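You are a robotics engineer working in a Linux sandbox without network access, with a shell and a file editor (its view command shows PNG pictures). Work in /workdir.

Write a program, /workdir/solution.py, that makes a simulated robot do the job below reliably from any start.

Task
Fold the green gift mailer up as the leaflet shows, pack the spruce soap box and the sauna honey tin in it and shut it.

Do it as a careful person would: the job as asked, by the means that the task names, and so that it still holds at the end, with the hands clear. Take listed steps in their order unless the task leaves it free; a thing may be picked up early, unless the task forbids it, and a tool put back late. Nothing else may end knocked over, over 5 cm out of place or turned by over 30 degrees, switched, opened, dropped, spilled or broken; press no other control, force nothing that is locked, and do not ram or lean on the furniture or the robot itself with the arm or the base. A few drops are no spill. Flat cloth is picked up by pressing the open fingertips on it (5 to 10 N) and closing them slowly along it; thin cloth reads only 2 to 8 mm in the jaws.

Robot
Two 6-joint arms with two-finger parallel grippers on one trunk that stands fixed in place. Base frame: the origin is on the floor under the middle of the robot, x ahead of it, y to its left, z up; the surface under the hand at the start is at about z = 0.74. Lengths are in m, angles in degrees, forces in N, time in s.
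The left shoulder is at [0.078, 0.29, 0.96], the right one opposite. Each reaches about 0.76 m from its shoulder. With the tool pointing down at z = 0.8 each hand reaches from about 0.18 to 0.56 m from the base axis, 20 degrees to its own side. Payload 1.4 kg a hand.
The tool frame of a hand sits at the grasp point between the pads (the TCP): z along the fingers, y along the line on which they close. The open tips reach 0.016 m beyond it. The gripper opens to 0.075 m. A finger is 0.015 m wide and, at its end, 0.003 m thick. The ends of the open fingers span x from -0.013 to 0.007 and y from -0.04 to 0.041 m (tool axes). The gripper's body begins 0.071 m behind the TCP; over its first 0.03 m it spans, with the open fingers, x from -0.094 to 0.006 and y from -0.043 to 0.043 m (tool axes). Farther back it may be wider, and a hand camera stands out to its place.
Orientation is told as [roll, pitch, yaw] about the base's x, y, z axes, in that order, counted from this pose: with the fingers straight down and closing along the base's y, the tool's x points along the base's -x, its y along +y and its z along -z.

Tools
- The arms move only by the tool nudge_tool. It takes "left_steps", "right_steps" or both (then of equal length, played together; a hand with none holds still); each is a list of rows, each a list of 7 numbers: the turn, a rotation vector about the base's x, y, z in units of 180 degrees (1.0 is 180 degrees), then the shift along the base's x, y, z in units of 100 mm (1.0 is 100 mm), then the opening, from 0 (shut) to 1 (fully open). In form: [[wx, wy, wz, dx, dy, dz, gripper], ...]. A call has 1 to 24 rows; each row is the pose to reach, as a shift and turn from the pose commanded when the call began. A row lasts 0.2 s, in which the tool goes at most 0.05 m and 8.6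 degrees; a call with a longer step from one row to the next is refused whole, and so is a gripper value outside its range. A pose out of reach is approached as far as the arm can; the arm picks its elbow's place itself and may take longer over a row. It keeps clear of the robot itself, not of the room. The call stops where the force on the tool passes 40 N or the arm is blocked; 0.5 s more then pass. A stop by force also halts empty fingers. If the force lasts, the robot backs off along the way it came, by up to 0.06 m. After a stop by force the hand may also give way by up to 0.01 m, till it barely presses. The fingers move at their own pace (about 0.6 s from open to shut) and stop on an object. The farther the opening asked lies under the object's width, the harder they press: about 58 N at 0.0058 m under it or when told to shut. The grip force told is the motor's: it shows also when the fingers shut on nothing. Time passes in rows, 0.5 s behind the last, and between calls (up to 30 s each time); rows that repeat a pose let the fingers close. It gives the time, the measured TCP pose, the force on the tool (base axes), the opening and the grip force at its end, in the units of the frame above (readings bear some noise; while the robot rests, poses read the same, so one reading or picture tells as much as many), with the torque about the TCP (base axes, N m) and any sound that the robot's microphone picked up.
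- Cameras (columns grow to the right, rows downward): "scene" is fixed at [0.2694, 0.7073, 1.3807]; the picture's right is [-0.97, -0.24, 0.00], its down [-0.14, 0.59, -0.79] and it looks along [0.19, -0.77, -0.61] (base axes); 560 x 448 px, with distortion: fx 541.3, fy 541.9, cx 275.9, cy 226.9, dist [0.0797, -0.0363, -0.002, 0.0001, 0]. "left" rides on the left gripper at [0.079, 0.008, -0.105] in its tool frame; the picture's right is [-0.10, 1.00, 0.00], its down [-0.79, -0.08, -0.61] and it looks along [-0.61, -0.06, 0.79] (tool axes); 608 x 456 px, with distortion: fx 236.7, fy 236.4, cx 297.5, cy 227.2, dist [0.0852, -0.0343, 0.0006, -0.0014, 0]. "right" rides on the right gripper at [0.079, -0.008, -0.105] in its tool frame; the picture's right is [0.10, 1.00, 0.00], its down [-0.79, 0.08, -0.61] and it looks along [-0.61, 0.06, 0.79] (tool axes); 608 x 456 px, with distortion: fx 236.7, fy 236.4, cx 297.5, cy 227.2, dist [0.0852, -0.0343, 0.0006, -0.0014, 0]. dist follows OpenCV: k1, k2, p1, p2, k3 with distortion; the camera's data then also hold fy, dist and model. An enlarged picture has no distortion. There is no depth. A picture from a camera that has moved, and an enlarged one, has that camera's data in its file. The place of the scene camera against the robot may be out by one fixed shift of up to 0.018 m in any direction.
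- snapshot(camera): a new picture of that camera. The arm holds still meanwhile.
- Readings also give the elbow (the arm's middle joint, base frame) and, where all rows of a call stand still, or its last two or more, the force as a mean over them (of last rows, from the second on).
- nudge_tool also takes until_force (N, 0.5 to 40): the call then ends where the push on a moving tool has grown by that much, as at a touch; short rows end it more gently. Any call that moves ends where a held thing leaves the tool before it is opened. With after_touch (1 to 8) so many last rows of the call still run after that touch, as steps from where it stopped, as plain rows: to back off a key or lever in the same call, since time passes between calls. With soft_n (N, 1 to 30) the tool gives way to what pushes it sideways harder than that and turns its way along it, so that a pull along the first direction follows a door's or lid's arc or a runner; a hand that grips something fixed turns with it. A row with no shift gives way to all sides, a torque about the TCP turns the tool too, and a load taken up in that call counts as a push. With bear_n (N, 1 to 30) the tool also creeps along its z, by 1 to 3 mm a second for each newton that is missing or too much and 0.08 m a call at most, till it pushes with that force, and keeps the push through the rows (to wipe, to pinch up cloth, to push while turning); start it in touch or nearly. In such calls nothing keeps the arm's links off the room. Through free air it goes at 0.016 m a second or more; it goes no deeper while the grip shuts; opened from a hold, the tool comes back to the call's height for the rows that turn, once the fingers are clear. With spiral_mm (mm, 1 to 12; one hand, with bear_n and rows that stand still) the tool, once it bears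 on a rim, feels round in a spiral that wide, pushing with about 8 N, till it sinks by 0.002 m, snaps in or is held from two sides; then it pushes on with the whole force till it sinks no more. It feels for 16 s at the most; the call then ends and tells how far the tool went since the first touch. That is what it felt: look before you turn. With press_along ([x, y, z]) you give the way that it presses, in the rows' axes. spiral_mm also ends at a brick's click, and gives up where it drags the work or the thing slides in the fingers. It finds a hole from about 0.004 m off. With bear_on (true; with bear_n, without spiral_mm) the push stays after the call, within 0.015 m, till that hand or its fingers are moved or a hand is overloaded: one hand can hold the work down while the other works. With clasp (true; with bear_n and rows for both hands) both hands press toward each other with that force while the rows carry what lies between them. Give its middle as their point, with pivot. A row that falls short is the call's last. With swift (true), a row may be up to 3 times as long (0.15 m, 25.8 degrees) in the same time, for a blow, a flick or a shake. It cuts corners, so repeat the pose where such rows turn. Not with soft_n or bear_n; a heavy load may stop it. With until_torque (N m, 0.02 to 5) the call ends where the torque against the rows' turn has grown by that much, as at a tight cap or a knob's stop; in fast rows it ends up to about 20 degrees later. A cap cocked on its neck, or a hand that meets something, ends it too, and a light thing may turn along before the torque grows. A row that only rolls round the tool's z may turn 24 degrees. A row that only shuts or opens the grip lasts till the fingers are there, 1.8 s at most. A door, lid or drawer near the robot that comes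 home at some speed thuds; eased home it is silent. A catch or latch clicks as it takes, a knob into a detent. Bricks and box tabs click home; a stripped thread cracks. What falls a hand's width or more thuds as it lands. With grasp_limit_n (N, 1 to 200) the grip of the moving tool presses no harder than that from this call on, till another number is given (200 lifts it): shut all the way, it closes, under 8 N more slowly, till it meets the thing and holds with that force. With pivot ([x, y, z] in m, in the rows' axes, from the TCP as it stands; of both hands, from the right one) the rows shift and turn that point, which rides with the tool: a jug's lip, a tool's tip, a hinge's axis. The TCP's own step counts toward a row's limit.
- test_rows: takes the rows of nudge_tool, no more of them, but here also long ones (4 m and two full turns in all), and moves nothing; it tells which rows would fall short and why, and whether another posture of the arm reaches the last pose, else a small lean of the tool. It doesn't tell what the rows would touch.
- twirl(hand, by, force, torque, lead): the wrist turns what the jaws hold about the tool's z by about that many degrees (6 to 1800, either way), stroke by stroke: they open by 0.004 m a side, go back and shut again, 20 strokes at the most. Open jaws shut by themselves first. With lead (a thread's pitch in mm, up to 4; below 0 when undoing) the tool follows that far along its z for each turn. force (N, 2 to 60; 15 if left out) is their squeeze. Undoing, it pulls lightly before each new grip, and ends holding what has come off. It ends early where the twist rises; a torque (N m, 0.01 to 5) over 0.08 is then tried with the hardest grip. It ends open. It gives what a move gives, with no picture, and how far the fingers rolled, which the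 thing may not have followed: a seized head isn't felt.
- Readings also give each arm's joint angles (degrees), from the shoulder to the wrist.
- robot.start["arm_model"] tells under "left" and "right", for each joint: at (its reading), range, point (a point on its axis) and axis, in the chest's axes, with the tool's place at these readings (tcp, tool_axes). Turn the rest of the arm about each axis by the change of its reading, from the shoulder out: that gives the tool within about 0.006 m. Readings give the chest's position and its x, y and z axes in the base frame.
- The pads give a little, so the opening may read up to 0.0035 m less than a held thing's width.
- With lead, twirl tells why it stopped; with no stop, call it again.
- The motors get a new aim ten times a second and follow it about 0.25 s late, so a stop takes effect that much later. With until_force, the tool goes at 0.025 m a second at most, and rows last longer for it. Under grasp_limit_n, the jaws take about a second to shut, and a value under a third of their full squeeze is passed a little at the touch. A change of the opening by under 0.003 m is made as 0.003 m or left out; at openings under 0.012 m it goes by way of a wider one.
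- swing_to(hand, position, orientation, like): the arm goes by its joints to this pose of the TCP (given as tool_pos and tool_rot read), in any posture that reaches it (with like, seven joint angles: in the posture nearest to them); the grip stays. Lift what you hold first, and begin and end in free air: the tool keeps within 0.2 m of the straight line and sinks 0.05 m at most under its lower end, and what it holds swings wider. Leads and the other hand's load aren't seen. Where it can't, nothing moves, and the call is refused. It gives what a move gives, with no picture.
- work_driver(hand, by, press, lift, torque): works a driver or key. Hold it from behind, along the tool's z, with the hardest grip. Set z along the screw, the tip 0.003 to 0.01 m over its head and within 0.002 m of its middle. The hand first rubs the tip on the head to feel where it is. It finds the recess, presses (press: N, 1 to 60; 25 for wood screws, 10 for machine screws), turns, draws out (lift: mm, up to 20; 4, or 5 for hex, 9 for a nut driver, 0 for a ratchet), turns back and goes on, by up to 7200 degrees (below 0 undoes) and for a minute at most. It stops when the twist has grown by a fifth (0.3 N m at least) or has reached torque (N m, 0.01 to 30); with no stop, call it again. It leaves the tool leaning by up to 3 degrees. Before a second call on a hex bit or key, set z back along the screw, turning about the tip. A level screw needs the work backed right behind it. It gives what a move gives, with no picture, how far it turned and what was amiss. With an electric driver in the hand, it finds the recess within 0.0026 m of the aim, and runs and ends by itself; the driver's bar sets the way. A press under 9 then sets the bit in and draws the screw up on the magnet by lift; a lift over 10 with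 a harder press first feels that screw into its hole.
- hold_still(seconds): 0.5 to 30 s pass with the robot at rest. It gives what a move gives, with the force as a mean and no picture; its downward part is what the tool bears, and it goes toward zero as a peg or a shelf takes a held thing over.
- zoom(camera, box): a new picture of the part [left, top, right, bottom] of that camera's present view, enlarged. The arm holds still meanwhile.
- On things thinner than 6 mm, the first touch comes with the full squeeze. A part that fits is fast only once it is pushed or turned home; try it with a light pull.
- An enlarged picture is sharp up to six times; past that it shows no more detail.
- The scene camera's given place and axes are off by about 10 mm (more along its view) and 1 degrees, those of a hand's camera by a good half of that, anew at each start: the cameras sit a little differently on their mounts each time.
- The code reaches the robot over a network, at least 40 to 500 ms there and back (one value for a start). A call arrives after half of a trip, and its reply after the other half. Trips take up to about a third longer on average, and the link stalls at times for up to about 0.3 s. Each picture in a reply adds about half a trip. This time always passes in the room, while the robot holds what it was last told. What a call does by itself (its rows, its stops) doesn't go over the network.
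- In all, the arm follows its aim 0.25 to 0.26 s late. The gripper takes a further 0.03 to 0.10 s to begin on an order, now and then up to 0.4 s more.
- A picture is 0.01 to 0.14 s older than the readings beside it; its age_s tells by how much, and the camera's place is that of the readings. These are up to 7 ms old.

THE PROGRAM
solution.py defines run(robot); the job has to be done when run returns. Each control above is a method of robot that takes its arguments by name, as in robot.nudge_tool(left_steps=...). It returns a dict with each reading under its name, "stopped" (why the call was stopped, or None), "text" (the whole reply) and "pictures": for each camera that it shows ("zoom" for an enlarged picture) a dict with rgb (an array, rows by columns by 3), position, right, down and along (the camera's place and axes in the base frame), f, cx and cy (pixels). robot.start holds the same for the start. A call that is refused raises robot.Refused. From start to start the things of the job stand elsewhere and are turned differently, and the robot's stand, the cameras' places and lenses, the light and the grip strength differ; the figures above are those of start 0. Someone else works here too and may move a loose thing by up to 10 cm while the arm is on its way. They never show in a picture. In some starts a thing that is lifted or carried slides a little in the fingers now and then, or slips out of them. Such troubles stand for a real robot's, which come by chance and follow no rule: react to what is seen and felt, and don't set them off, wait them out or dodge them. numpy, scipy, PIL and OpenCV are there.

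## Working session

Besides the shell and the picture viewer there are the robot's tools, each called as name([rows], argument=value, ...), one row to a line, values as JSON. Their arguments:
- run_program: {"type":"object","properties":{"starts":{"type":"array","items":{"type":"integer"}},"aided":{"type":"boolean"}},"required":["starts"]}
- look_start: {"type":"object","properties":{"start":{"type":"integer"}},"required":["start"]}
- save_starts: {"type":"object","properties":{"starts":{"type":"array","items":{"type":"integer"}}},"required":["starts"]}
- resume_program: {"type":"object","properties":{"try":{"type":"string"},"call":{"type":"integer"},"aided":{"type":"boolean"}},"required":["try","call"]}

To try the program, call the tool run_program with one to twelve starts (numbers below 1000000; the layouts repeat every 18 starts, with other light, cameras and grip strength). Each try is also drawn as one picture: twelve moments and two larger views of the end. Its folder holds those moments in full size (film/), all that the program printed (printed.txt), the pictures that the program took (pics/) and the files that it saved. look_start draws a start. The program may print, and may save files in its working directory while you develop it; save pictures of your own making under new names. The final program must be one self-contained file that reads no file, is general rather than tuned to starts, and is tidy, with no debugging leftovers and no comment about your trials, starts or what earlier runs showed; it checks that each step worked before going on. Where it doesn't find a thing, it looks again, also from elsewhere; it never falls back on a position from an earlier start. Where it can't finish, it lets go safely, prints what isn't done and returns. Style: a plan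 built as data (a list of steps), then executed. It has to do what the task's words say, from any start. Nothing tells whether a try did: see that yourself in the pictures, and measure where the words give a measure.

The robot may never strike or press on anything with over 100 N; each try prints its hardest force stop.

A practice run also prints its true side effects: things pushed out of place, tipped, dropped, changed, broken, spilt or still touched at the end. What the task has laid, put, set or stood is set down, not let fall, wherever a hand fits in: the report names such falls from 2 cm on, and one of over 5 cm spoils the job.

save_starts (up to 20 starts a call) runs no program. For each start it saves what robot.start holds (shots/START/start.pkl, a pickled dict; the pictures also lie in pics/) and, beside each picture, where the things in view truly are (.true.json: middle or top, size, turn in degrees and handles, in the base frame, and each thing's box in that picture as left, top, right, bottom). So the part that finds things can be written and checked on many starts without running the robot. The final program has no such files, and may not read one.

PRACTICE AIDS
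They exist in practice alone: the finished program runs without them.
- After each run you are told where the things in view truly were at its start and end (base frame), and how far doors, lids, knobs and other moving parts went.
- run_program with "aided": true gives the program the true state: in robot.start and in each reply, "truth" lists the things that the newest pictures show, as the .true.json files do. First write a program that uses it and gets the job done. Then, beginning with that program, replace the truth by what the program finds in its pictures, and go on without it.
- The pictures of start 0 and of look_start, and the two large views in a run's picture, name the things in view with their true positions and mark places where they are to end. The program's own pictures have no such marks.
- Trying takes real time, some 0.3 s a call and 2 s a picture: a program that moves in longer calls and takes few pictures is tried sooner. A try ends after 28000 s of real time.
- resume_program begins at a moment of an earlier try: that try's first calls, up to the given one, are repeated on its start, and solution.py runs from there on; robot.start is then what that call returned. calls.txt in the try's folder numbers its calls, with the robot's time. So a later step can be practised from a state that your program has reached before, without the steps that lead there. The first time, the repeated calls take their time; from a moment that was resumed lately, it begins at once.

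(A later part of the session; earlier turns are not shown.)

```bash
cd /workdir/dev; cat src/g_job.py
```

```text
# ---------------------------------------------------------------- the steps
SURVEYS = [{LEFT: (370, 230, 110), RIGHT: (340, -200, -110)}, {LEFT: (340, 60, 110), RIGHT: (370, -330, -125)},
           {LEFT: (420, 200, 170), RIGHT: (330, -120, -170)}]


class Job(Hands):
    """One method for each step of the plan. Each can be begun again after a trouble."""

    def __init__(self, robot):
        super().__init__(robot)
        self.tray, self.seen_at = None, {}

    # ------------------------------------------------------------ the flat blank
    def survey(self):
        self.shift_work(on_table(340, -140, 0))
        views, found = [], set()
        for number, spots in enumerate([{}] + SURVEYS):
            if spots:
                self.move({hand: [Pose((x, y, TABLE + 160), attitude(camera, (camera, 8)), 72).moved(self.work.inv)]
                           for hand, (x, y, camera) in spots.items()})
            for hand in (RIGHT, LEFT):
                if self.look(hand, moved=0.5 if found else 200):
                    found.add(hand)
                views.append((self.view, self.eye(self.view)))
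            self.tray = TRAY.spot(views) if number > 1 else None
            if self.tray and len(found) == 2:
                break
        self.check(len(found) == 2, 'the mailer is not to be seen')
        self.seen_at = {thing: thing.spot(views) or self.tray for thing in (SOAP, TIN)}

    def gap(self, place, fingers=()):
        """How far the mailer at a place, and fingers beside it, keep from the tray."""
        if not self.tray:
            return np.inf
        rim = np.vstack([placed(RIM, RIM_PANEL, self.angles), *fingers])
        beyond = np.abs((self.tray.inv @ on_table(*place))(rim[rim[:, 2] < 35])[:, :2]) - (110, 65)
        return (np.linalg.norm(np.maximum(beyond, 0), axis=1) + np.minimum(beyond.max(1), 0)).min()

    def choose_bench(self, best, *fingers):
        """Sets the working place: near the one where the arms reach the next steps best, and clear of the tray."""
        def cost(shift):
            return np.sum((shift / (7, 35, 2.5)) ** 2) + max(0, 14 - self.gap(best + shift, fingers)) ** 2 / 20

        self.bench = on_table(*(best + min(np.mgrid[-14:8:7, -120:1:5, -2:5:2].reshape(3, -1).T, key=cost)))

    def drag(self):
        """Presses on the blank with both hands and drags it to the working place."""
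        start, goal = self.state[MAILER_PART].copy(), vec(*self.bench.t[:2], self.bench.yaw)
        ways = [[start + k * (goal - start) - bow * sin(180 * k) * V for k in np.linspace(0, 1, 9)] for bow in (0, 25, 50)]
        way = [on_table(*place) for place in max(ways, key=lambda way: min(8, *map(self.gap, way[1:])))]
        for hand, spots in ((LEFT, (-28, -85, 28, 85)), (RIGHT, (28, 85, 175, -28))):
            pose = self.easiest(hand, [Pose((u, 118 * hand, CARD), leaning(hand, camera, (camera, 18)))
                                       for camera in (90, 115, 140) for u in spots], way)
            self.pin(hand, 'flap', pose.point, pose.R, 24, 9)
        self.shift_work(self.bench)
        paths = {}
        for hand, pose in self.pose.items():
            poses = [pose.moved(self.bench.inv @ place) for place in way]
            paths[hand] = [b.but(push=3 * unit(b.point - a.point) - 6 * UP) for a, b in zip(poses, poses[1:])]
        if self.move(paths, step=15, swing=4):
            self.move({hand: [pose.but(1.4 * (pose.point - self.tip(hand)) * (1, 1, 0))]
                       for hand, pose in self.pose.items()}, step=10)
        self.move({hand: [path[-1].but(point=self.tip(hand) + 5 * UP, push=None)] for hand, path in paths.items()})

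    def slide_blank(self):
        for _ in range(4):
            if self.off_bench() < 1:
                return
            self.park(RIGHT)
            self.drag()
            self.park(LEFT)
            self.inspect(RIGHT, moved=12)
        self.check(self.off_bench() < 2, 'the blank does not follow the hands')

    # ------------------------------------------------------------ front and back walls
    def tip_up(self, hinge):
        """With the back wall pinned, lifts the base by the front edge, so that it stays well off the table."""
        self.pin(RIGHT, 'back wall', (100, -10, CARD), leaning(RIGHT, 85, (85, 35)), 62, 28)
        self.angles.update(base=self.angles['base'] + self.angles['back'], back=0)
        R = leaning(LEFT, OUTWARD, (FRONTWARD, 12))

        def at(angle, radius=168, push=None):
            return Pose(polar(hinge, -U, angle, radius), R, 40, -U, push)

        self.approach(LEFT, at(0, 180).but(25 * UP, opening=66), 90, {'base': 2})
        for push in (9, 10, 11, 12):
            if self.angles['base'] > 8:
                return
            self.must(LEFT, at(0, 174), at(0, 174, -2 * UP), step=8)
            self.must(LEFT, at(0, push=push * U - 3 * UP), step=8)
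            self.must(LEFT, *[at(a, push=polar((0, 0, 0), -U, a, a / 14 - push, -1.5))
                              for a in (0.5, 2, 5, 10, 16, 24, 32, 40, 46, 50)],
                      at(46, 160), at(38, 163), at(28, 168), at(18, 178), at(0, 180).but(25 * UP, opening=66))
            self.angles['base'] = 14
            self.look(LEFT, {'base': 5, 'front': 2}, guesses=[{'base': angle} for angle in range(0, 22, 3)])
        self.check(self.angles['base'] > 8, 'the front edge slips off the finger')

    def raise_front(self):
        """Tips the blank up, takes its front edge and lays the base down again, so that both walls rise."""
        if self.off_bench() > 2:
            self.slide_blank()
        hinge, R = vec(54, 62, 0), attitude(OUTWARD, (FRONTWARD, 18), (OUTWARD, 16))
        self.tip_up(hinge)
        first = self.angles['base']

        def at(angle, opening, depth=16):
            return Pose(polar(hinge, -U, angle, 168) + depth * R[:, 2], R, opening, -U)

        self.must(LEFT, at(first, 66).but(-10 * U))
        pose = at(72, 40, 22)
        self.must(LEFT, *[p.but(push=3.5 * U) for p in (at(first, 66), at(25, 66), at(40, 66), at(55, 40, 20), pose)], step=20)
        self.must(LEFT, *[pose.but(opening=opening) for opening in (30, 20, 10, 0, 0)])
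        self.check(self.width(LEFT) > 0.8, 'the front wall is not in the jaws')
        self.park(RIGHT)
        self.must(LEFT, *[Pose(polar(hinge, -U, a, 108) + 36 * UP, attitude(OUTWARD, (FRONTWARD, lean), (OUTWARD, 16)))
                          for a, lean in ((50, 12), (25, 5), (10, 0), (0, 0))])
        pose = self.pose[LEFT]
        self.angles.update(base=0, front=90, back=30)
        self.look(RIGHT, {'front': 10, 'back': 15, 'lid': 5}, 10)
        self.must(LEFT, pose.but(opening=12), pose.but(opening=25))
        self.must(LEFT, pose.but((-12, 0, 10), opening=50), pose.but((-20, 0, 60), opening=50))
        self.angles['front'] = 44
        self.inspect(RIGHT, {'front': 10, 'back': 8}, moved=6)
        self.check(self.angles['front'] > 20 and self.angles['back'] > 12, 'the walls have not come up')

    def crease(self, hand, pose, hinge, way):
        """Presses a wall that leans over the base down on it, so that it springs back to upright."""
        force = 8.0
        for angle in (150, 156, 161, 166, 171, 174, 174, 174):
            push = force * (onward(way, angle) - UP) / 2 - 4 * way
            if not self.go(hand, pose.but(point=polar(hinge, way, angle, 52, 2), push=push), step=6):
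                break
            if self.tip(hand)[2] < 15:
                break
            force += np.clip(0.6 * (30 - self.force(hand)[2]), -3, 7)

    def fold_back(self):
        self.pin(LEFT, 'left flap', (-10, 179, CARD), leaning(LEFT, 88, (88, 35)), 60, 23, {'front': 8, 'back': 8})
        hinge = vec(54, -30, 1.5)

        def at(angle, radius, tilt=0, aside=1.0, deeper=0):
            R = attitude(-184, (-125, 28 * aside), (BACKWARD, tilt))
            return Pose(polar(hinge, U, angle, radius) + deeper * R[:, 2] - 20 * aside * V, R, corner=7)

        angle = self.angles['back']
        self.must(RIGHT, at(angle, 200).but((0, -60, 30)), at(angle, 236), at(angle, 238, deeper=26))
        self.look(RIGHT, {'back': 5, 'lid': 5})
        angle = self.angles['back']
        self.must(RIGHT, at(angle, 236, deeper=26), at(angle, 218, deeper=22), at(angle + 12, 218, deeper=22))
        self.must(RIGHT, at(60, 218, deeper=22), at(75, 195, 10), at(90, 195, 17), at(105, 180, 20),
                  at(120, 150, 15, 0.7), at(130, 100, 5, 0.3), at(135, 70, 0, 0.1), at(138, 50, 0, 0))
        self.crease(RIGHT, self.pose[RIGHT].but(corner=0), hinge, U)
        self.must(RIGHT, at(150, 52, 0, 0), at(135, 70, 0, 0.1), at(125, 110, 5, 0.3), at(115, 170, 15, 0.7),
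                  at(100, 190, 20), at(85, 195, 20), at(75, 245, 10), at(75, 245, 10).but(-170 * V),
                  Pose((40, -220, 170), leaning(RIGHT, 130, (OUTWARD, 20))))
        self.angles.update({'left back ear': -42, 'right back ear': -42})
        self.inspect(RIGHT, {'back': 8, 'lid': 3, 'front': 8}, [{'back': angle} for angle in range(40, 105, 8)])
        self.check(self.angles['back'] > 70, 'the back wall does not stay up')

    def fold_front(self):
        self.pin(RIGHT, 'right flap', (0, -186, CARD), leaning(RIGHT, OUTWARD, (OUTWARD, 35)), 68, 26, {'back': 5})
        hinge, first = vec(-54, -28, 1.5), self.angles['front']

        def at(angle, radius, behind=2, push=None):
            R = attitude(98, (150, np.interp(angle, (45, 130), (15, 30))))
            return Pose(polar(hinge, -U, angle, radius, behind), R, push=push)

        pose = at(first, 60, 0).but((-18, 0, -min(15, 60 * sin(first) - 3)))
        self.approach(LEFT, pose.but(25 * UP), 100, {'front': 5})
        self.must(LEFT, pose)
        self.must(LEFT, *[at(a, 53, push=3 * onward(-U, a) + 2 * (a > 85) * U) for a in np.linspace(first, 140, 8)])
        self.crease(LEFT, self.pose[LEFT], hinge, -U)
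        self.must(LEFT, *[at(a, 50, 3) for a in (160, 145, 130, 110, 90, 75)])
        self.withdraw(LEFT, 60)
        self.angles.update({'left front ear': -42, 'right front ear': -42})
        self.inspect(LEFT, {'front': 10, 'back': 5}, [{'front': angle} for angle in range(45, 100, 10)])
        self.check(self.angles['front'] > 66, 'the front wall does not stay up')

    # ------------------------------------------------------------ ears
    def fold_ear(self, hand, wall):
        """Sweeps an ear round until it lies against its wall; it springs back to square."""
        self.hold_front(-hand)
        name, back = f'{NAME[hand]} {wall} ear', wall == 'back'
        mirror, height = vec(1 if back else -1, hand, 1), 20 if back else 24

        def at(angle, behind=3, radius=38):
            share, radius = np.interp(angle, (-50, 138), (0, 1)), radius - 5 * (60 < angle < 130)
            if back:
                R = leaning(hand, 200 + 38 * share, (FRONTWARD, 27 + 3 * share), (OUTWARD, 52 - 10 * share))
            else:
                R = leaning(hand, 90 - 10 * share, (OUTWARD, 42), (BACKWARD, np.interp(angle, (110, 160), (0, 14))))
            return Pose(mirror * (vec(56, 85, height) + radius * heading(angle + 90) + behind * heading(angle)), R)

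        lead = ((-50, 118, 104), (-50, 105, 108), (-30, 90, 115), (-10, 72, 119), (20, 48, 122)) if back else (
            (-50, 100, 112), (-30, 84, 117), (0, 60, 123), (20, 44, 123))
        lead = [at(angle).but(point=mirror * (u, v, height)) for angle, u, v in lead]
        if back:
            self.travel(hand, lead[0].but((0, 60 * hand, 45)), 110)
        self.approach(hand, lead[0].but(35 * UP), 0 if back else 110, {'back': 5, name: 10})
        self.must(hand, lead[0])
        self.must(hand, *lead[1:], *[at(a).but(push=-mirror * heading(a)) for a in (50, 75, 100, 120, 140, 152, 162)])
        self.must(hand, *([at(140, 6), at(110, 6), at(85, 6), at(65, 8)] if back else [at(135, 5, 36)]))
        self.withdraw(hand, 70)
        self.angles[name] = 84
        self.look(hand, {'back': 4})

    def square_back(self):
        """Draws the back wall upright by its left ear, so that the side wall can pass the ear."""
        self.hold_front(RIGHT)

        def at(angle, opening):
            ear = folded({'back': angle, 'left back ear': 87})['left back ear']
            return Pose(ear((82, 117, 1.5)), attitude(FRONTWARD, (FRONTWARD, angle - 54), (OUTWARD, 10)), opening)

        pose = at(self.angles['back'], 36)
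        self.approach(LEFT, pose.but(-55 * pose.R[:, 2]), 100, {'back': 6})
        self.must(LEFT, at(self.angles['back'], 36))
        self.must(LEFT, *[at(self.angles['back'], opening) for opening in (20, 8, 0, 0)])
        self.check(self.width(LEFT) > 0.8, 'the back ear is not in the jaws')
        self.must(LEFT, at(86, 0), at(92, 0), at(96, 0), at(96, 0))
        self.must(LEFT, at(93, 0), at(93, 15), at(93, 36))
        self.withdraw(LEFT, 60)
        self.angles['back'] = 90
        self.look(LEFT, {'back': 6})
        self.check(self.angles['back'] > 82, 'the back wall leans back')

    # ------------------------------------------------------------ side walls
    def lift_inner(self, hand):
        """Tips the inner wall up by its edge, so that it stays a little off the table."""
        side, way = NAME[hand], hand * V
        hinge, R = vec(-27, hand * 152, 1.5), leaning(hand, FRONTWARD, (FRONTWARD, 16), (OUTWARD, 12))
        self.approach(hand, Pose((-27, hand * 236, 30), R, 40, way), 100)
        for _ in range(3):
            first = max(0.0, self.angles[side + ' top'] + self.angles[side + ' outer'])
            if first > 12:
                return
            height = polar(hinge, way, first, 66.5)[2]
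            below = R[:, 2] * (0, 1, 1) * (height + 1.5) / -R[2, 2]

            def at(angle, push=None):
                return Pose(polar(hinge, way, angle, 66.5) + below, R, 40, way, push, corner=7)

            self.must(hand, at(first).but(10 * way + 15 * UP), at(first).but(8 * way))
            self.must(hand, at(first).but(6 * way - 1.5 * UP), at(first, -6 * way).but(-1.5 * UP), step=8)
            for angles in (first + vec(1, 2, 4, 8, 14), (first + 22, 40, 50, 62)):
                self.must(hand, *[at(a, 1.5 * cos(a) * UP - max(2.5, 6 * cos(a)) * way) for a in angles])
            self.must(hand, at(50), at(37), at(25), at(22).but(18 * way))
            self.angles[side + ' top'] = 18
            self.look(hand, {side + ' top': 15, side + ' outer': 2}, guesses=[{side + ' top': 0}])
        self.check(self.angles[side + ' top'] + self.angles[side + ' outer'] > 12, f'the {side} flap stays flat')

    def stand_outer(self, hand):
        """Slides the shut fingers in under the flap and pushes the outer wall upright."""
        side, way, hinge = NAME[hand], hand * V, vec(-15, hand * 88.2, 1.5)

        def at(angle, radius, lean=48, force=0, above=0):
            R = leaning(hand, FRONTWARD, (FRONTWARD, 20 - max(0, radius - 90) / 4), (OUTWARD, lean))
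            return Pose(polar(hinge, way, angle, radius, 3 * min(1, angle / 10)) + above * UP, R,
                        push=force * cos(angle) * (0.4 * (angle > 0) * UP - way))

        self.must(hand, at(0, 150, 30, above=30), at(0, 140, above=7), at(0, 100, above=4))
        self.must(hand, at(0, 75, above=1), at(0, 65, force=2), at(0, 63, force=3), step=8)
        self.must(hand, at(4, 63, force=3), at(9, 62, force=3), at(16, 60, force=3), at(26, 58, force=2))
        self.must(hand, *[at(a, 53, lean, 2) for a, lean in ((40, 45), (55, 40), (70, 35), (82, 32), (90, 30))])
        self.angles.update({side + ' outer': 90, side + ' top': 20, side + ' front ear': 90, side + ' back ear': 90})

    def roll_over(self, hand):
        """Bends the inner wall over the ears, and takes both walls between the jaws."""
        way = hand * V

        def at(inward, height, opening, lean=28, inward_push=0, down_push=0, u=-28, frontward=20):
            return Pose((u, hand * (88.2 - inward), height),
                        leaning(hand, FRONTWARD, (FRONTWARD, frontward), (OUTWARD, lean)), opening, -way,
                        down_push * (U / 4 - UP) - inward_push * way, corner=7)

        for _ in range(3):
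            self.must(hand, at(-4.5, 54, 0, inward_push=4))
            felt = (self.tip(hand) - self.pose[hand].point) @ way
            self.work = self.work @ Frame(t=felt * way)
            if felt > -2:
                break
        self.check(felt > -2, f'the {NAME[hand]} outer wall is not to be felt')
        self.must(hand, at(-8, 56, 0), at(-6, 66, 15), at(-3, 72, 26))
        for inward, height, *push in ((0, 72, 4, 0), (4, 71, 6, 1), (8, 68, 6, 3), (11, 63, 4, 5), (13, 58, 2, 5),
                                      (20, 53, 2, 4), (26, 46, 2, 3)):
            self.must(hand, at(inward, height, 34, 28, *push))
        for lean, depth, u, frontward in ((25, 30, -22, 23), (18, 36, -18, 26), (10, 40, -15, 28)):
            inward = 10 + depth * sin(lean)
            self.must(hand, at(inward, 63 - depth * cos(lean), (inward + 1.5) / cos(lean), lean, 0, 0, u, frontward))

    def seat_tabs(self, hand):
        """Squeezes the two walls together and strokes them down, then presses on their top."""
        def at(opening, height=30, push=0):
            return Pose((-15, hand * (89.7 - max(opening, 9.5) / 2), height),
                        leaning(hand, FRONTWARD, (FRONTWARD, 28)), opening, push=-push * UP, corner=7)

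        self.must(hand, at(26, 24))
        self.must(hand, at(20, 27), at(14), at(0), at(0))
        self.must(hand, at(0), at(0), grasp_limit_n=11)
        for height, push in ((30, 5), (29, 10), (26, 12), (22, 12), (18, 12)):
            if not self.go(hand, at(0, height, push), step=4) or self.force(hand)[2] > 27:
                break
        height = self.tip(hand)[2]
        self.must(hand, at(0, height, 4).but(opening=30), at(0, height).but(opening=30), grasp_limit_n=200)
        self.withdraw(hand, 70)
        top = Pose((-12, hand * 85, 65), leaning(hand, FRONTWARD, (FRONTWARD, 30), (OUTWARD, 8)), corner=7)
        for pose in (top.but(15 * UP), top, top.but(push=-3 * UP), top.but(push=-7 * UP)):
            self.must(hand, pose)
        self.withdraw(hand, 60)

    def roll_side(self, hand):
        side = NAME[hand]
        self.hold_front(-hand)
        self.lift_inner(hand)
        self.stand_outer(hand)
        self.clicks = 0
        self.roll_over(hand)
        self.seat_tabs(hand)
        self.check(self.clicks, f'the {side} tabs have not clicked home')
        self.angles.update({side + ' outer': 90, side + ' top': 90, side + ' inner': 90, 'back': 90})

    # ------------------------------------------------------------ packing
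    def facing(self, thing, place):
        """The heading, in the robot's axes, from which the left hand takes a thing at a place."""
        way = SHOULDER[LEFT] - place.t
        home = np.degrees(np.arctan2(way[1], way[0])) % 360
        home -= np.clip((340 - place.t[0]) / 1.5, 0, 60)
        return home if thing.round else home + (place.yaw - home + 90) % 180 - 90

    def look_for(self, thing, near=None, hand=LEFT):
        view = self.picture(hand)
        place = thing.spot([(view, self.eye(view))], near)
        return place and thing.fit(view, self.eye(view), place)

    def look_down(self, thing, place):
        """Looks for a thing from above a place."""
        camera = self.facing(thing, place)
        lean = np.clip((np.linalg.norm((place.t - SHOULDER[LEFT])[:2]) - 420) / 5, 3, 32)
        R = attitude(camera, (camera, lean))
        self.travel(LEFT, Pose(vec(*place.t[:2], TABLE + 22) - R @ (20, 0, 82), R, 74).moved(self.work.inv), 95)
        return self.look_for(thing, place.t) or self.look_for(thing)

    def locate(self, thing):
        """Where the top of a thing lies outside the box, as seen from right above it."""
        spots = [self.seen_at[thing], self.tray] + [on_table(x, y, 0) for y in (130, 300) for x in (330, 500)]
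        for spot in filter(None, spots):
            for _ in range(3):
                place = self.look_down(thing, spot)
                if not place:
                    break
                self.seen_at[thing] = place
                if np.linalg.norm((place.t - spot.t)[:2]) < 25:
                    return place
                spot = place
        raise Trouble(f'the {thing.name} is not to be seen')

    def packed(self, thing, hands):
        for hand in hands:
            self.approach(hand, Pose((-12, 40 * hand, 130), leaning(hand, OUTWARD, (OUTWARD, 8), (FRONTWARD, 5)), 74), 125)
            place = self.look_for(thing, self.work.t, hand)
            if hand == RIGHT:
                self.park(hand)
            if place and (np.abs(self.work.inv(place.t)[:2]) < (32, 56)).all():
                return True
            self.park(hand)
        return False

    def pick(self, thing, off_middle):
        for _ in range(3):
            place = self.locate(thing)
            camera = self.facing(thing, place)
            point = vec(*place.t[:2], TABLE + 9) + off_middle * heading(camera)
            pose = Pose(point, attitude(camera, (camera, 29)), 74).moved(self.work.inv)
            self.must(LEFT, pose.but(60 * UP), pose.but(28 * UP))
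            now = self.look_for(thing, place.t)
            if not now or np.linalg.norm(now.t - place.t) < 18:
                break
            self.seen_at[thing] = now
        self.must(LEFT, pose.but(9 * UP), step=10)
        self.check(self.force(LEFT)[2] < 9, f'the fingers have come down on the {thing.name}')
        self.must(LEFT, pose, step=6)
        pose = pose.but(UP * np.clip((self.force(LEFT)[2] - 2) / 2.5, 0, 6), opening=0)
        self.must(LEFT, pose.but(opening=74), pose, pose, grasp_limit_n=14)
        self.check(abs(self.width(LEFT) - thing.width) < 6, f'the {thing.name} is not in the jaws')
        return pose

    def pack(self, thing, u, v, off_middle):
        """Carries a thing to a place in the box, leaning clear of the lid and of the nearer side wall."""
        self.park(RIGHT)
        self.release(LEFT)
        taken = self.pick(thing, off_middle)
        R = attitude(FRONTWARD, (FRONTWARD, 29), (-np.sign(v) * OUTWARD, 9))
        down = Pose((u - off_middle, v, 11.5), R)

        def carry(*poses, **options):
            self.check(self.go(LEFT, *poses, carrying=True, **options) and self.width(LEFT) > thing.width - 8,
                       f'the {thing.name} has left the jaws')

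        carry(taken.but(32 * UP), down.but(point=vec(-30, 175, 45)), down.but(point=vec(-30, 125, 98)))
        self.look(LEFT)
        carry(down.but((-18, 0, 88)))
        self.look(LEFT)
        carry(down.but(60 * UP), down.but(25 * UP), down.but(8 * UP), down, step=15)
        down = down.but(opening=self.width(LEFT) + 9)
        self.must(LEFT, down, down, grasp_limit_n=200)
        self.must(LEFT, down.but(30 * UP), down.but((-30, 0, 105)))
        self.check(self.packed(thing, NAME), f'the {thing.name} is not in the box')

    # ------------------------------------------------------------ the lid
    def fold_wing(self, hand):
        """Sweeps a wing round until it lies against the lid; it springs back to square."""
        self.hold_front(-hand)
        name, mirror = NAME[hand] + ' wing', vec(1, hand, 1)

        def at(angle, behind=3):
            share = min(1, angle / 170)
            R = leaning(hand, 200 + 20 * share, (FRONTWARD, 15 + 20 * share), (OUTWARD, 52 - 10 * share))
            return Pose(mirror * (vec(54, 77.5, 104) + 38 * heading(angle + 90) + behind * heading(angle)), R)

        self.approach(hand, at(0, 25).but(70 * hand * V), 130, {'lid': 3})
        self.must(hand, at(0, 25))
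        for angles in ((0, 15, 30, 50, 70, 90, 110, 130, 145), (155, 165, 172)):
            self.must(hand, *[at(a).but(push=-2 * mirror * heading(a)) for a in angles])
        self.must(hand, at(150, 6), at(120, 6), at(90, 6), at(65, 8))
        self.withdraw(hand, 70)
        self.angles[name] = 85
        self.look(hand, {name: 4, 'lid': 2}, guesses=[{name: 0}, {name: 40}])
        self.check(self.angles[name] > 65, f'the {name} stands out')

    def hold_left_wall(self):
        if self.holding[LEFT] != 'left wall' or LEFT in self.adrift:
            R = leaning(LEFT, FRONTWARD, (FRONTWARD, 8), (OUTWARD, 32))
            self.pin(LEFT, 'left wall', (-15, 86, 62.5), R, 0, 18, {'lid': 3})
        self.release(RIGHT)

    def bend_tuck(self):
        """Takes the tuck flap lightly between the jaws and turns it about its crease."""
        self.hold_left_wall()

        def at(lid, tuck, opening=0):
            return Pose(on_tuck(lid, tuck, 24) - 8 * V, leaning(RIGHT, OUTWARD, (OUTWARD, 18), (FRONTWARD, lid + tuck)),
                        opening)

        now = self.angles['lid'], self.angles['tuck']
        self.check(self.travel(RIGHT, at(*now, 44).but((0, -155, 6)), 150), 'the tuck flap is out of reach')
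        self.must(RIGHT, at(*now, 44))
        self.must(RIGHT, *[at(*now, opening) for opening in (25, 10, 0, 0)], grasp_limit_n=12)
        self.check(self.width(RIGHT) > 0.8, 'the tuck flap is not in the jaws')
        self.must(RIGHT, *[at(lid, tuck) for lid, tuck in ((-4, 25), (-8, 50), (-12, 72), (-17, 93)) if tuck > now[1]])
        self.must(RIGHT, at(-8, 70), at(-4, 52), at(-4, 52, 20))
        self.must(RIGHT, at(-4, 52, 42), grasp_limit_n=200)
        self.withdraw(RIGHT, 60)
        self.angles.update(lid=-2, tuck=45)
        self.look(RIGHT, {'lid': 4, 'tuck': 6}, 5, [{'tuck': 0}])
        self.check(self.angles['tuck'] > 25, 'the tuck flap has sprung back')

    def shut(self):
        """One finger leads the tuck flap down behind the front wall, then the other presses the lid home."""
        self.hold_left_wall()

        def finger(point, lean, push=None):
            return Pose(point, leaning(RIGHT, OUTWARD, (OUTWARD, 25), (FRONTWARD, lean)), 42, -U, push, corner=7)

        def at(lid, tuck, behind=3, force=2.5):
            return finger(on_tuck(lid, tuck, 35, behind), np.interp(lid + tuck, (45, 170), (10, 35)),
                          force * unit(LID_HINGE - on_tuck(lid, tuck, 35)))

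        lid, tuck = self.angles['lid'], self.angles['tuck']
        self.must(RIGHT, at(lid, tuck, 46, 0), at(lid, tuck, 13, 0))
        self.must(RIGHT, at(lid + 3, tuck + 4), *[at(max(a, lid), b) for a, b in (
            (8, 62), (18, 74), (30, 86), (42, 98), (52, 108), (58, 115)) if b > tuck + 6], step=10)
        self.must(RIGHT, at(63, 113), at(68, 108), step=6)
        for u, height, force in ((-56, 71, 1), (-64, 72, 2), (-66, 58, 3), (-66, 44, 5), (-66, 40, 9)):
            self.must(RIGHT, finger((u, LID_HINGE[1], height), 35, -force * UP), step=10)
        self.withdraw(RIGHT)
        self.angles.update(lid=90, tuck=90)
        self.park(LEFT)
        self.inspect(RIGHT, {'lid': 5}, [{'lid': lid, 'tuck': tuck} for lid in range(20, 85, 10) for tuck in (55, 100)])
        self.check(self.angles['lid'] > 84, 'the lid has not stayed shut')
```

```bash
cd /workdir/dev; cat src/c_see.py src/d_track.py src/e_things.py src/h_plan.py
```

```text
# ---------------------------------------------------------------- seeing
def sample(image, pixels):
    """Values of an image at pixel positions of any shape; nan outside."""
    flat = np.asarray(pixels, np.float32).reshape(-1, 2)
    rows = np.pad(flat, ((0, -len(flat) % 512 + 512), (0, 0))).reshape(-1, 512, 2)
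    values = cv2.remap(image, rows, None, cv2.INTER_LINEAR, borderValue=(np.nan,) * 4)
    return values.reshape(-1, *image.shape[2:])[:len(flat)].reshape(np.shape(pixels)[:-1] + image.shape[2:])


class View:
    """One picture, with its lens and the camera's place as it was told."""

    def __init__(self, picture):
        self.rgb = np.asarray(picture['rgb'], np.float32)
        self.size = self.rgb.shape[:2]
        self.focal = vec(picture['f'], picture.get('fy') or picture['f'])
        self.centre = vec(picture['cx'], picture['cy'])
        self.dist = np.zeros(5) if picture.get('dist') is None else np.array(picture['dist'], float)
        axes = np.column_stack([picture['right'], picture['down'], picture['along']])
        self.camera = Frame(Rotation.from_matrix(axes).as_matrix(), 1000 * np.array(picture['position']))
        r, g, b = cv2.split(cv2.GaussianBlur(self.rgb, (0, 0), 0.7))
        self.bright = np.maximum(np.maximum(r, g), b)
        self.green = g - r
        self.greenness = np.minimum(g - r, 3 * (g - b)) / (g + r + 25)
        vote = np.where(self.greenness > 0.13, 1, np.where(self.bright > 70, -1, 0)).astype(np.float32)
        self.vote = cv2.resize(vote, None, fx=0.25, fy=0.25, interpolation=cv2.INTER_AREA)

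    def project(self, points):
        """Pixels of points that are given in the camera's axes."""
        z = np.maximum(points[..., 2], 5.0)
        x, y = np.clip(points[..., 0] / z, -4, 4), np.clip(points[..., 1] / z, -4, 4)
        k1, k2, p1, p2, k3 = self.dist
        r2 = np.minimum(x * x + y * y, 2.6)
        scale = 1 + r2 * (k1 + r2 * (k2 + r2 * k3))
        bent = np.stack([x * scale + 2 * p1 * x * y + p2 * (r2 + 2 * x * x),
                         y * scale + 2 * p2 * x * y + p1 * (r2 + 2 * y * y)], -1)
        return bent * self.focal + self.centre

    def cover(self, seen, shape):
        """How much green, less what is not green, lies within outlines whose axes are seen from the camera."""
        pixels = np.round(4 * self.project(seen(np.vstack(shape))) - 6).astype(np.int32)
        mask = np.zeros(self.vote.shape, np.uint8)
        for polygon in np.split(pixels, np.cumsum([len(outline) for outline in shape[:-1]])):
            cv2.fillPoly(mask, [polygon], 1, shift=4)
        return float(np.sum(self.vote * mask))


def rim_samples(spacing=5.0):
    """Points along every panel's outline, with the outline's direction and the panel's number."""
    points, ways, owners = [], [], []
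    for number, (_, _, _, outline) in enumerate(PANELS.values()):
        corners = np.column_stack([outline, np.zeros(len(outline))])
        for a, b in zip(corners, np.roll(corners, -1, 0)):
            count = int(np.linalg.norm(b - a) / spacing)
            points += [a + (b - a) * (k + 0.5) / count for k in range(count)]
            ways += [unit(b - a)] * count
            owners += [number] * count
    return np.array(points), np.array(ways), np.array(owners)


RIM, RIM_WAY, RIM_PANEL = rim_samples()


def placed(points, owners, angles):
    frames = folded(angles).values()
    R, t = np.array([f.R for f in frames]), np.array([f.t for f in frames])
    return np.einsum('nij,nj->ni', R[owners], points) + t[owners]


def silhouette(view, seen, angles):
    """Mask of the mailer, whose axes are seen (a frame) from the camera."""
    mask = np.zeros(view.size, np.uint8)
    for face in (0, CARD):
        pixels = np.round(16 * view.project(seen(placed(RIM + face * UP, RIM_PANEL, angles)))).astype(np.int32)
        for number in range(len(PANELS)):
            cv2.fillPoly(mask, [pixels[RIM_PANEL == number]], 1, shift=4)
    return mask


def match_rim(view, seen, angles, reach):
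    """Finds, across the mailer's expected silhouette and within a reach in pixels, where green ends.
    Gives points of the flat blank, their panels, the pixels found, the normals there, and how
    many points of the silhouette were not hidden."""
    mask = silhouette(view, seen, angles).astype(np.float32)
    faces = [seen(placed(RIM + face * UP, RIM_PANEL, angles)) for face in (0, CARD)]
    low, high = view.project(faces[0]), view.project(faces[1])
    way = view.project(seen(placed(RIM + RIM_WAY, RIM_PANEL, angles))) - low
    normal = way[:, ::-1] * (1, -1) / (np.linalg.norm(way, axis=1, keepdims=True) + 1e-9)
    index, normal = np.tile(np.arange(len(RIM)), 2), np.vstack([normal, -normal])
    upper = np.sum((high - low)[index] * normal, 1) > 0
    pixel = np.where(upper[:, None], high[index], low[index])
    free = sample(mask, pixel[:, None] + normal[:, None] * vec(2.5, 5)[:, None]).max(1) < 0.3
    keep = free & (faces[0][index, 2] > 30)
    index, normal, upper, pixel = index[keep], normal[keep], upper[keep], pixel[keep]

    offsets = np.arange(-reach - 3, reach + 3.1, 0.5)
    lines = pixel[:, None] + normal[:, None] * offsets[:, None]
    green, greenness, bright = (sample(image, lines) for image in (view.green, view.greenness, view.bright))
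    drop = green[:, 4:-8] - green[:, 8:-4]
    edge = (greenness[:, :-12] > 0.13) & (greenness[:, 12:] < 0.05) & (bright[:, 12:] > 70) & (drop > 8)
    score = np.where(edge, drop * (1 - 0.5 * (offsets[6:-6] / reach) ** 2), 0)
    best, rows = np.clip(score.argmax(1), 1, score.shape[1] - 2), np.arange(len(index))
    before, peak, after = (drop[rows, best + k] for k in (-1, 0, 1))
    found = (score.max(1) > 0) & np.isfinite(before + after)
    shift = offsets[6:-6][best] + 0.25 * np.clip((after - before) / np.maximum(2 * peak - before - after, 1e-3), -2, 2)
    points = RIM[index] + CARD * upper[:, None] * UP
    middle = len(offsets) // 2
    in_view = np.minimum(bright[:, middle + 6], np.where(greenness[:, middle - 6] > 0.13, 255, bright[:, middle - 6]))
    return (points[found], RIM_PANEL[index][found], (pixel + normal * shift[:, None])[found], normal[found],
            np.sum(in_view > 70))


def finger_apex(view, expected, inward):
    """The pixel where a dark finger ends, near an expected one, or None."""
    x, y = np.round(expected).astype(int) - (45, 45)
    patch = cv2.resize(view.rgb[y:y + 105, x:x + 90].max(2), None, fx=4, fy=4, interpolation=cv2.INTER_CUBIC)
    dark, around, apex = np.percentile(patch[-60:], 10), patch[:120], None
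    for share in (10, 30):
        level = min((dark + np.percentile(around, share)) / 2, dark + 70)
        labels = cv2.connectedComponents((patch < level).astype(np.uint8))[1]
        below = np.bincount(labels[-8:].ravel())[1:]
        if level < dark + 12 or not below.any():
            return None
        rows, columns = np.nonzero(labels == below.argmax() + 1)
        height = 0.3 * inward * columns - rows
        top = height > height.max() - 4
        apex = vec(columns[top].mean(), rows[top].mean())
        if apex[1] < 24 or not 24 < apex[0] < 336:
            return None
        around = patch[int(apex[1]) - 20:int(apex[1]) - 8, int(apex[0]) - 20:int(apex[0]) + 20]
    return (apex + 0.5) / 4 - 0.5 + (x, y)


def mount_error(view, mount, opening):
    """How the camera truly sits against its told mount (shift and roll), from the two fingertips; or None."""
    tips = np.array([(6.3, side * (opening / 2 + 0.7), 15.3) for side in (-1, 1)])
    found = [finger_apex(view, view.project(mount.inv(tip)), -np.sign(tip[1])) for tip in tips]
    if any(pixel is None for pixel in found):
        return None
    error = least_squares(lambda x: (view.project(remounted(mount, x).inv(tips)) - found).ravel(), np.zeros(4)).x
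    return error if np.abs(error[:3]).max() < 20 and abs(error[3]) < 2.5 else None


def remounted(mount, error):
    return Frame(mount.R @ turn(UP, error[3]), mount.t + error[:3])


# ---------------------------------------------------------------- knowing where the hands and the mailer are
ARM_DOUBT = vec(1, 1.8, 1.8, 2.5, 2, 4, 0.5, 0.5, 0.8, 0.8, 1.5)     # joint zeros, tool tilt, tool shift
LOOK_DOUBT = vec(1.6, 1.6, 1.3, 0.35, 0.35, 0.3)                     # what these leave unexplained
ARM_PART = {LEFT: slice(0, 11), RIGHT: slice(11, 22)}
MAILER_PART = slice(22, 25)
TIP = vec(0, 0, 16)


def sag(hand, q):
    tool, points, axes = arm_at(hand, q)
    masses = ((0.8, tool((-30, 0, -100)), 6), (0.5, points[4], 4), (1.0, points[2:4].mean(0), 3),
              (1.2, points[1:3].mean(0), 2))
    return SAG * sum(-9.81e-3 * m * np.cross(axes, c - points)[:, 2] * (np.arange(6) < n) for m, c, n in masses)


def nudged(tool, by):
    """A tool frame shifted, and turned about its tip."""
    R = turn(by[3:]) @ tool.R
    return Frame(R, tool(TIP) + by[:3] - R @ TIP)


def true_tool(hand, q, errors, rest):
    """Where the tool is at the joint angles q (with their sag), given the arm's errors."""
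    return nudged(arm_at(hand, q + errors[:6])[0] @ Frame(turn(vec(*errors[6:8], 0)), errors[8:]), rest)


class Tracker(Arms):
    """Arms that learn their own errors, the mailer's place and its creases from the hands' pictures."""

    def __init__(self, robot):
        super().__init__(robot)
        self.state = np.zeros(25)
        self.doubt = np.diag(np.r_[ARM_DOUBT, ARM_DOUBT, 0, 0, 0] ** 2)
        self.rest = {h: np.zeros(6) for h in NAME}
        self.mount = {h: self.read(h).inv @ View(robot.start['pictures'][NAME[h]]).camera for h in NAME}
        self.mount_errors = {h: [] for h in NAME}
        self.angles, self.view, self.share = dict.fromkeys(PANELS, 0.0), None, 0.0

    def as_true(self, hand, tool):
        q = joints(hand, tool)
        if q is None:
            return tool
        return true_tool(hand, q + sag(hand, q), self.state[ARM_PART[hand]], self.rest[hand])

    def as_read(self, hand, tool):
        errors = self.state[ARM_PART[hand]]
        q = joints(hand, nudged(tool, -self.rest[hand]) @ Frame(turn(vec(*errors[6:8], 0)), errors[8:]).inv)
        return tool if q is None else arm_at(hand, q - errors[:6] - sag(hand, q))[0]

    def picture(self, hand):
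        """A new view from a hand, with the joint angles at which it was taken."""
        view = View(self.robot.snapshot(camera=NAME[hand])['pictures'][NAME[hand]])
        view.hand = hand
        view.q = joints(hand, view.camera @ self.mount[hand].inv)
        if view.q is None:
            raise Trouble(f'the {NAME[hand]} arm is stretched too far to tell where it looks')
        view.q = view.q + sag(hand, view.q)
        if self.width(hand) > 55:
            error = mount_error(view, self.mount[hand], self.width(hand))
            self.mount_errors[hand] += [] if error is None else [error]
        return view

    def eye(self, view, state=None, rest=None):
        """Where the camera of a view truly was."""
        hand, errors = view.hand, self.mount_errors[view.hand]
        mount = remounted(self.mount[hand], np.median(errors, 0)) if errors else self.mount[hand]
        state, rest = self.state if state is None else state, self.rest[hand] if rest is None else rest
        return true_tool(hand, view.q, state[ARM_PART[hand]], rest) @ mount

    def fit(self, view, place, angles, loose, moved):
        """Fits the mailer's rim in a view, beginning at a place and crease angles. loose tells how unsure
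        the angles are and moved how unsure the place is. Gives the share of the rim that fits, and the result."""
        prior = np.r_[self.state[:22], place, np.zeros(6), [angles.get(name, 0.0) for name in loose]]
        doubt = np.diag(np.r_[np.zeros(22), moved, moved, moved / 2, LOOK_DOUBT, list(loose.values())] ** 2)
        doubt[:25, :25] += self.doubt
        root = np.linalg.inv(np.linalg.cholesky(doubt))

        def unpack(x):
            return self.eye(view, x, x[25:31]).inv @ on_table(*x[MAILER_PART]), {**angles, **dict(zip(loose, x[31:]))}

        used = np.r_[ARM_PART[view.hand], 22:len(prior)]
        x, information = prior.copy(), root.T @ root
        for reach in (28, 20, 14, 9, 6, 4, 3):
            seen, now = unpack(x)
            points, owners, pixels, normals, tried = match_rim(view, seen, now, reach)
            if len(points) < 25:
                return 0.0, None
            shape = placed(points, owners, now)

            def misses(seen, shape):
                return np.sum((view.project(seen(shape)) - pixels) * normals, 1)

            base, slopes = misses(seen, shape), np.zeros((len(points), len(x)))
            for k in used:
                other, bent = unpack(x + 0.05 * (np.arange(len(x)) == k))
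                slopes[:, k] = (misses(other, placed(points, owners, bent) if k > 30 else shape) - base) / 0.05
            change = np.zeros(len(x))
            for _ in range(6):
                weights = 1 / (1 + ((base + slopes @ change) / (reach / 4)) ** 2) / max(1.5, reach / 2) ** 2
                information = root.T @ root + slopes.T @ (slopes * weights[:, None])
                change = np.linalg.solve(information, root.T @ root @ (prior - x) - slopes.T @ (weights * base))
            x += change
        share = np.sum(np.abs(base + slopes @ change) < 1.5) / max(tried, 40)
        return share, (x, np.linalg.inv(information), unpack(x)[1])

    def accept(self, view, result):
        x, doubt, self.angles = result
        self.state, self.doubt, self.rest[view.hand] = x[:25], doubt[:25, :25], x[25:31]
        self.work = on_table(*x[MAILER_PART])

    def search(self, view, seeds, angles):
        """The place at which the mailer covers the green of a view best."""
        eye, shape = self.eye(view).inv, outlines(angles)

        def climb(place, steps):
            best = view.cover(eye @ on_table(*place), shape)
            for step in steps:
                for _ in range(6):
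                    tries = [place + way * step * vec(1, 1, 0.4) for way in np.vstack([np.eye(3), -np.eye(3)])]
                    scores = [view.cover(eye @ on_table(*p), shape) for p in tries]
                    if max(scores) <= best:
                        break
                    best, place = max(scores), tries[int(np.argmax(scores))]
            return best, tuple(place)

        rough = sorted((climb(np.asarray(seed, float), (40, 20)) for seed in seeds), reverse=True)
        return np.array(max(climb(np.array(place), (10, 5, 2.5)) for _, place in rough[:3])[1])

    def look(self, hand, loose=None, moved=3.0, guesses=()):
        """Takes a picture and brings the mailer's place up to date, and the angles of the loose creases (each
        with how unsure it is), beginning at the guess that suits the picture best. Tells whether it was found."""
        self.view = view = self.picture(hand)
        place, loose = self.state[MAILER_PART], loose or {}
        angles = max(({**self.angles, **guess} for guess in [*guesses, {}]),
                     key=lambda angles: view.cover(self.eye(view).inv @ self.work, outlines(angles)))
        share, result = self.fit(view, place, angles, loose, moved) if moved < 50 else (0.0, None)
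        if share < 0.7:
            turns = range(-30, 31, 30) if moved < 150 else range(-180, 180, 30)
            seeds = [place + (dx, dy, a) for dx, dy in ((0, 0), (70, 0), (-70, 0), (0, 70), (0, -70)) for a in turns]
            again = self.fit(view, self.search(view, seeds, angles), angles, loose, 25.0)
            share, result = again if again[0] > max(share + 0.1, 0.65) else (share, result)
        elif np.abs((result[0][MAILER_PART] - place) * (1, 1, 2)).max() > 3 * max(moved, 2):
            again = self.fit(view, result[0][MAILER_PART], angles, loose, 25.0)
            share, result = again if again[0] > share - 0.03 else (share, result)
        self.share = share
        if share > 0.5:
            self.accept(view, result)
        return share > 0.5

    def shift_work(self, frame):
        """Takes note that the hands are moving the mailer to a place."""
        self.work, self.state[MAILER_PART] = frame, (*frame.t[:2], frame.yaw)
        self.doubt[MAILER_PART, MAILER_PART] += np.diag([10.0, 10, 5]) ** 2


# ---------------------------------------------------------------- the things to pack, and their tray
def tints(view):
    """How blue and how yellow each pixel is beside the table; the mailer counts as neither."""
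    r, g, b = cv2.split(np.log(cv2.GaussianBlur(view.rgb, (0, 0), 0.8) + 6))
    blue, yellow = b - g, g - r - 0.9 * (b - g)
    wood = (view.bright > 110) & (r - g > 0.15)
    mailer = cv2.morphologyEx((view.greenness > 0.1).astype(np.uint8), cv2.MORPH_OPEN, np.ones((5, 5))) > 0
    return [np.where(mailer, -0.3, tint - (np.median(tint[wood]) if wood.sum() > 5000 else usual)).astype(np.float32)
            for tint, usual in ((blue, -0.25), (yellow, -0.05))]


class Thing:
    """A flat thing, round if it has no length, that is told by its outline in one of the tints."""

    def __init__(self, name, length, width, height, tint, span, contrast):
        self.name, self.width, self.height, self.round = name, width, height, length is None
        self.tint, self.span, self.contrast = tint, span, contrast
        if self.round:
            self.outward = np.array([heading(a) for a in range(0, 360, 15)])
            self.rim = self.outward * width / 2
        else:
            self.outward = np.repeat([U, V, -U, -V], 6, 0)
            along = np.cross(UP, self.outward) * np.tile(np.linspace(-0.8, 0.8, 6), 4)[:, None]
            self.rim = (self.outward + along) * vec(length, width, 0) / 2

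    def shade(self, view):
        return np.clip(tints(view)[self.tint], *self.span)

    def spot(self, views, near=None):
        """Roughly where its top lies in (view, camera) pairs, or None."""
        cell, margin, top = 3.0, 50, TABLE + 3 + self.height
        x0, x1, y0, y1 = (180, 700, -400, 480) if near is None else np.repeat(near[:2], 2) + (-120, 120, -120, 120)
        x, y = np.mgrid[x0 - margin * cell:x1 + margin * cell:cell, y0 - margin * cell:y1 + margin * cell:cell]
        total, count = np.zeros(x.shape), np.zeros(x.shape)
        for view, eye in views:
            points = eye.inv(np.dstack([x, y, np.full(x.shape, top)]))
            lit = np.where((view.bright > 50) | (view.greenness > 0.1), self.shade(view), np.nan)
            values = sample(lit, view.project(points))
            weight = np.isfinite(values) * (points[..., 2] > 50) * (300 / np.linalg.norm(points, axis=2)) ** 2
            total, count = total + np.nan_to_num(values) * weight, count + weight
        total, count = (cv2.GaussianBlur(a, (0, 0), 0.8) for a in (total, count))
        plan = np.where(count > 0.05, total / np.maximum(count, 0.05), np.nan).astype(np.float32)

        def shifted(by):
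            i, j = np.round(by[:2] / cell).astype(int) + margin
            return plan[i:i + len(x) - 2 * margin, j:j + x.shape[1] - 2 * margin]

        best, place = self.contrast, None
        for yaw in range(0, 1 if self.round else 180, 6):
            R = turn(UP, yaw)
            steps = np.nan_to_num([shifted(R @ (p - 6 * n)) - shifted(R @ (p + 10 * n))
                                   for p, n in zip(self.rim, self.outward)])
            score = np.sort(steps, 0)[3:12].mean(0)
            i, j = np.add(np.unravel_index(score.argmax(), score.shape), margin)
            if score.max() > best:
                best, place = score.max(), on_table(x[i, j], y[i, j], yaw, top)
        return place

    def fit(self, view, eye, place):
        """Fits its outline in one view, beginning at a place of its top. Gives that place, or None."""
        shade, first, top = self.shade(view), vec(*place.t[:2], place.yaw), place.t[2]
        x = first.copy()
        for reach in (14, 8, 4):
            seen = eye.inv @ on_table(*x, top)
            facing = np.sum(seen(self.rim) * (self.outward @ seen.R.T), 1) < 0
            rim = self.rim - np.outer(facing, UP) * self.height * (1 if self.round else 0.5)
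            pixels = view.project(seen(rim))
            way = view.project(seen(rim + np.cross(UP, self.outward))) - pixels
            normals = way[:, ::-1] * (-1, 1) / np.linalg.norm(way, axis=1, keepdims=True)
            offsets = np.arange(-reach - 2, reach + 2.1, 0.5)
            lines = sample(shade, pixels[:, None] + normals[:, None] * offsets[:, None])
            drop = np.nan_to_num(lines[:, :-8] + lines[:, 2:-6] - lines[:, 6:-2] - lines[:, 8:]) / 2
            found = drop.max(1) > self.contrast
            edges = pixels + normals * offsets[4:-4][drop.argmax(1)][:, None]

            def misses(x):
                off = np.sum((view.project((eye.inv @ on_table(*x, top))(rim)) - edges) * normals, 1)
                return np.r_[np.where(facing, off / 3, off)[found], (x - first) / (30, 30, 20)]

            x = least_squares(misses, x, loss='soft_l1').x
        return on_table(*x, top) if np.sum(np.abs(misses(x)[:-3]) < 2.5) > len(rim) / 2 else None


SOAP = Thing('spruce soap box', 80, 50, 19, 0, (-0.15, 0.25), 0.06)
TIN = Thing('sauna honey tin', None, 54, 18, 1, (0.1, 0.6), 0.08)
TRAY = Thing('tray', 220, 130, 6, 1, (0.0, 0.16), 0.03)


# ---------------------------------------------------------------- the plan
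PLAN = [
    ('find the mailer and the tray', Job.survey),
    ('choose a place for folding the walls', Job.choose_bench, (376, -105, -22)),
    ('slide the blank there', Job.slide_blank),
    ('raise the front wall', Job.raise_front),
    ('fold the back wall up', Job.fold_back),
    ('fold the front wall up', Job.fold_front),
    ('choose a place for folding the ears', Job.choose_bench, (405, -105, -13)),
    ('turn the right back ear in', Job.fold_ear, RIGHT, 'back'),
    ('turn the right front ear in', Job.fold_ear, RIGHT, 'front'),
    ('turn the left back ear in', Job.fold_ear, LEFT, 'back'),
    ('turn the left front ear in', Job.fold_ear, LEFT, 'front'),
    ('set the back wall square', Job.square_back),
    ('choose a place for rolling the left side', Job.choose_bench, (400, -105, -13), (-42, 246, 0), (-12, 246, 0)),
    ('roll the left side over its ears', Job.roll_side, LEFT),
    ('choose a place for the rest', Job.choose_bench, (396, -95, -9)),
    ('roll the right side over its ears', Job.roll_side, RIGHT),
    ('pack the spruce soap box', Job.pack, SOAP, 6, -33, 12),
    ('pack the sauna honey tin', Job.pack, TIN, -2, 34, 2),
    ('fold the right wing of the lid', Job.fold_wing, RIGHT),
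    ('fold the left wing of the lid', Job.fold_wing, LEFT),
    ('fold the tuck flap', Job.bend_tuck),
    ('shut the lid', Job.shut),
]
TRIES = 3


def attempt(job, what, step, *arguments):
    """Does one step of the plan, again after a trouble; tells whether it worked."""
    for _ in range(TRIES):
        try:
            step(job, *arguments)
            return True
        except (Trouble, job.robot.Refused) as trouble:
            print(f'Trouble in the step "{what}": {trouble}.')
            job.let_go()
    return False


def run(robot):
    job = Job(robot)
    for number, step in enumerate(PLAN):
        if not attempt(job, *step):
            print('Not done: ' + '; '.join(what for what, *_ in PLAN[number:]) + '.')
            return
    print('The mailer is folded, packed and shut.')
```

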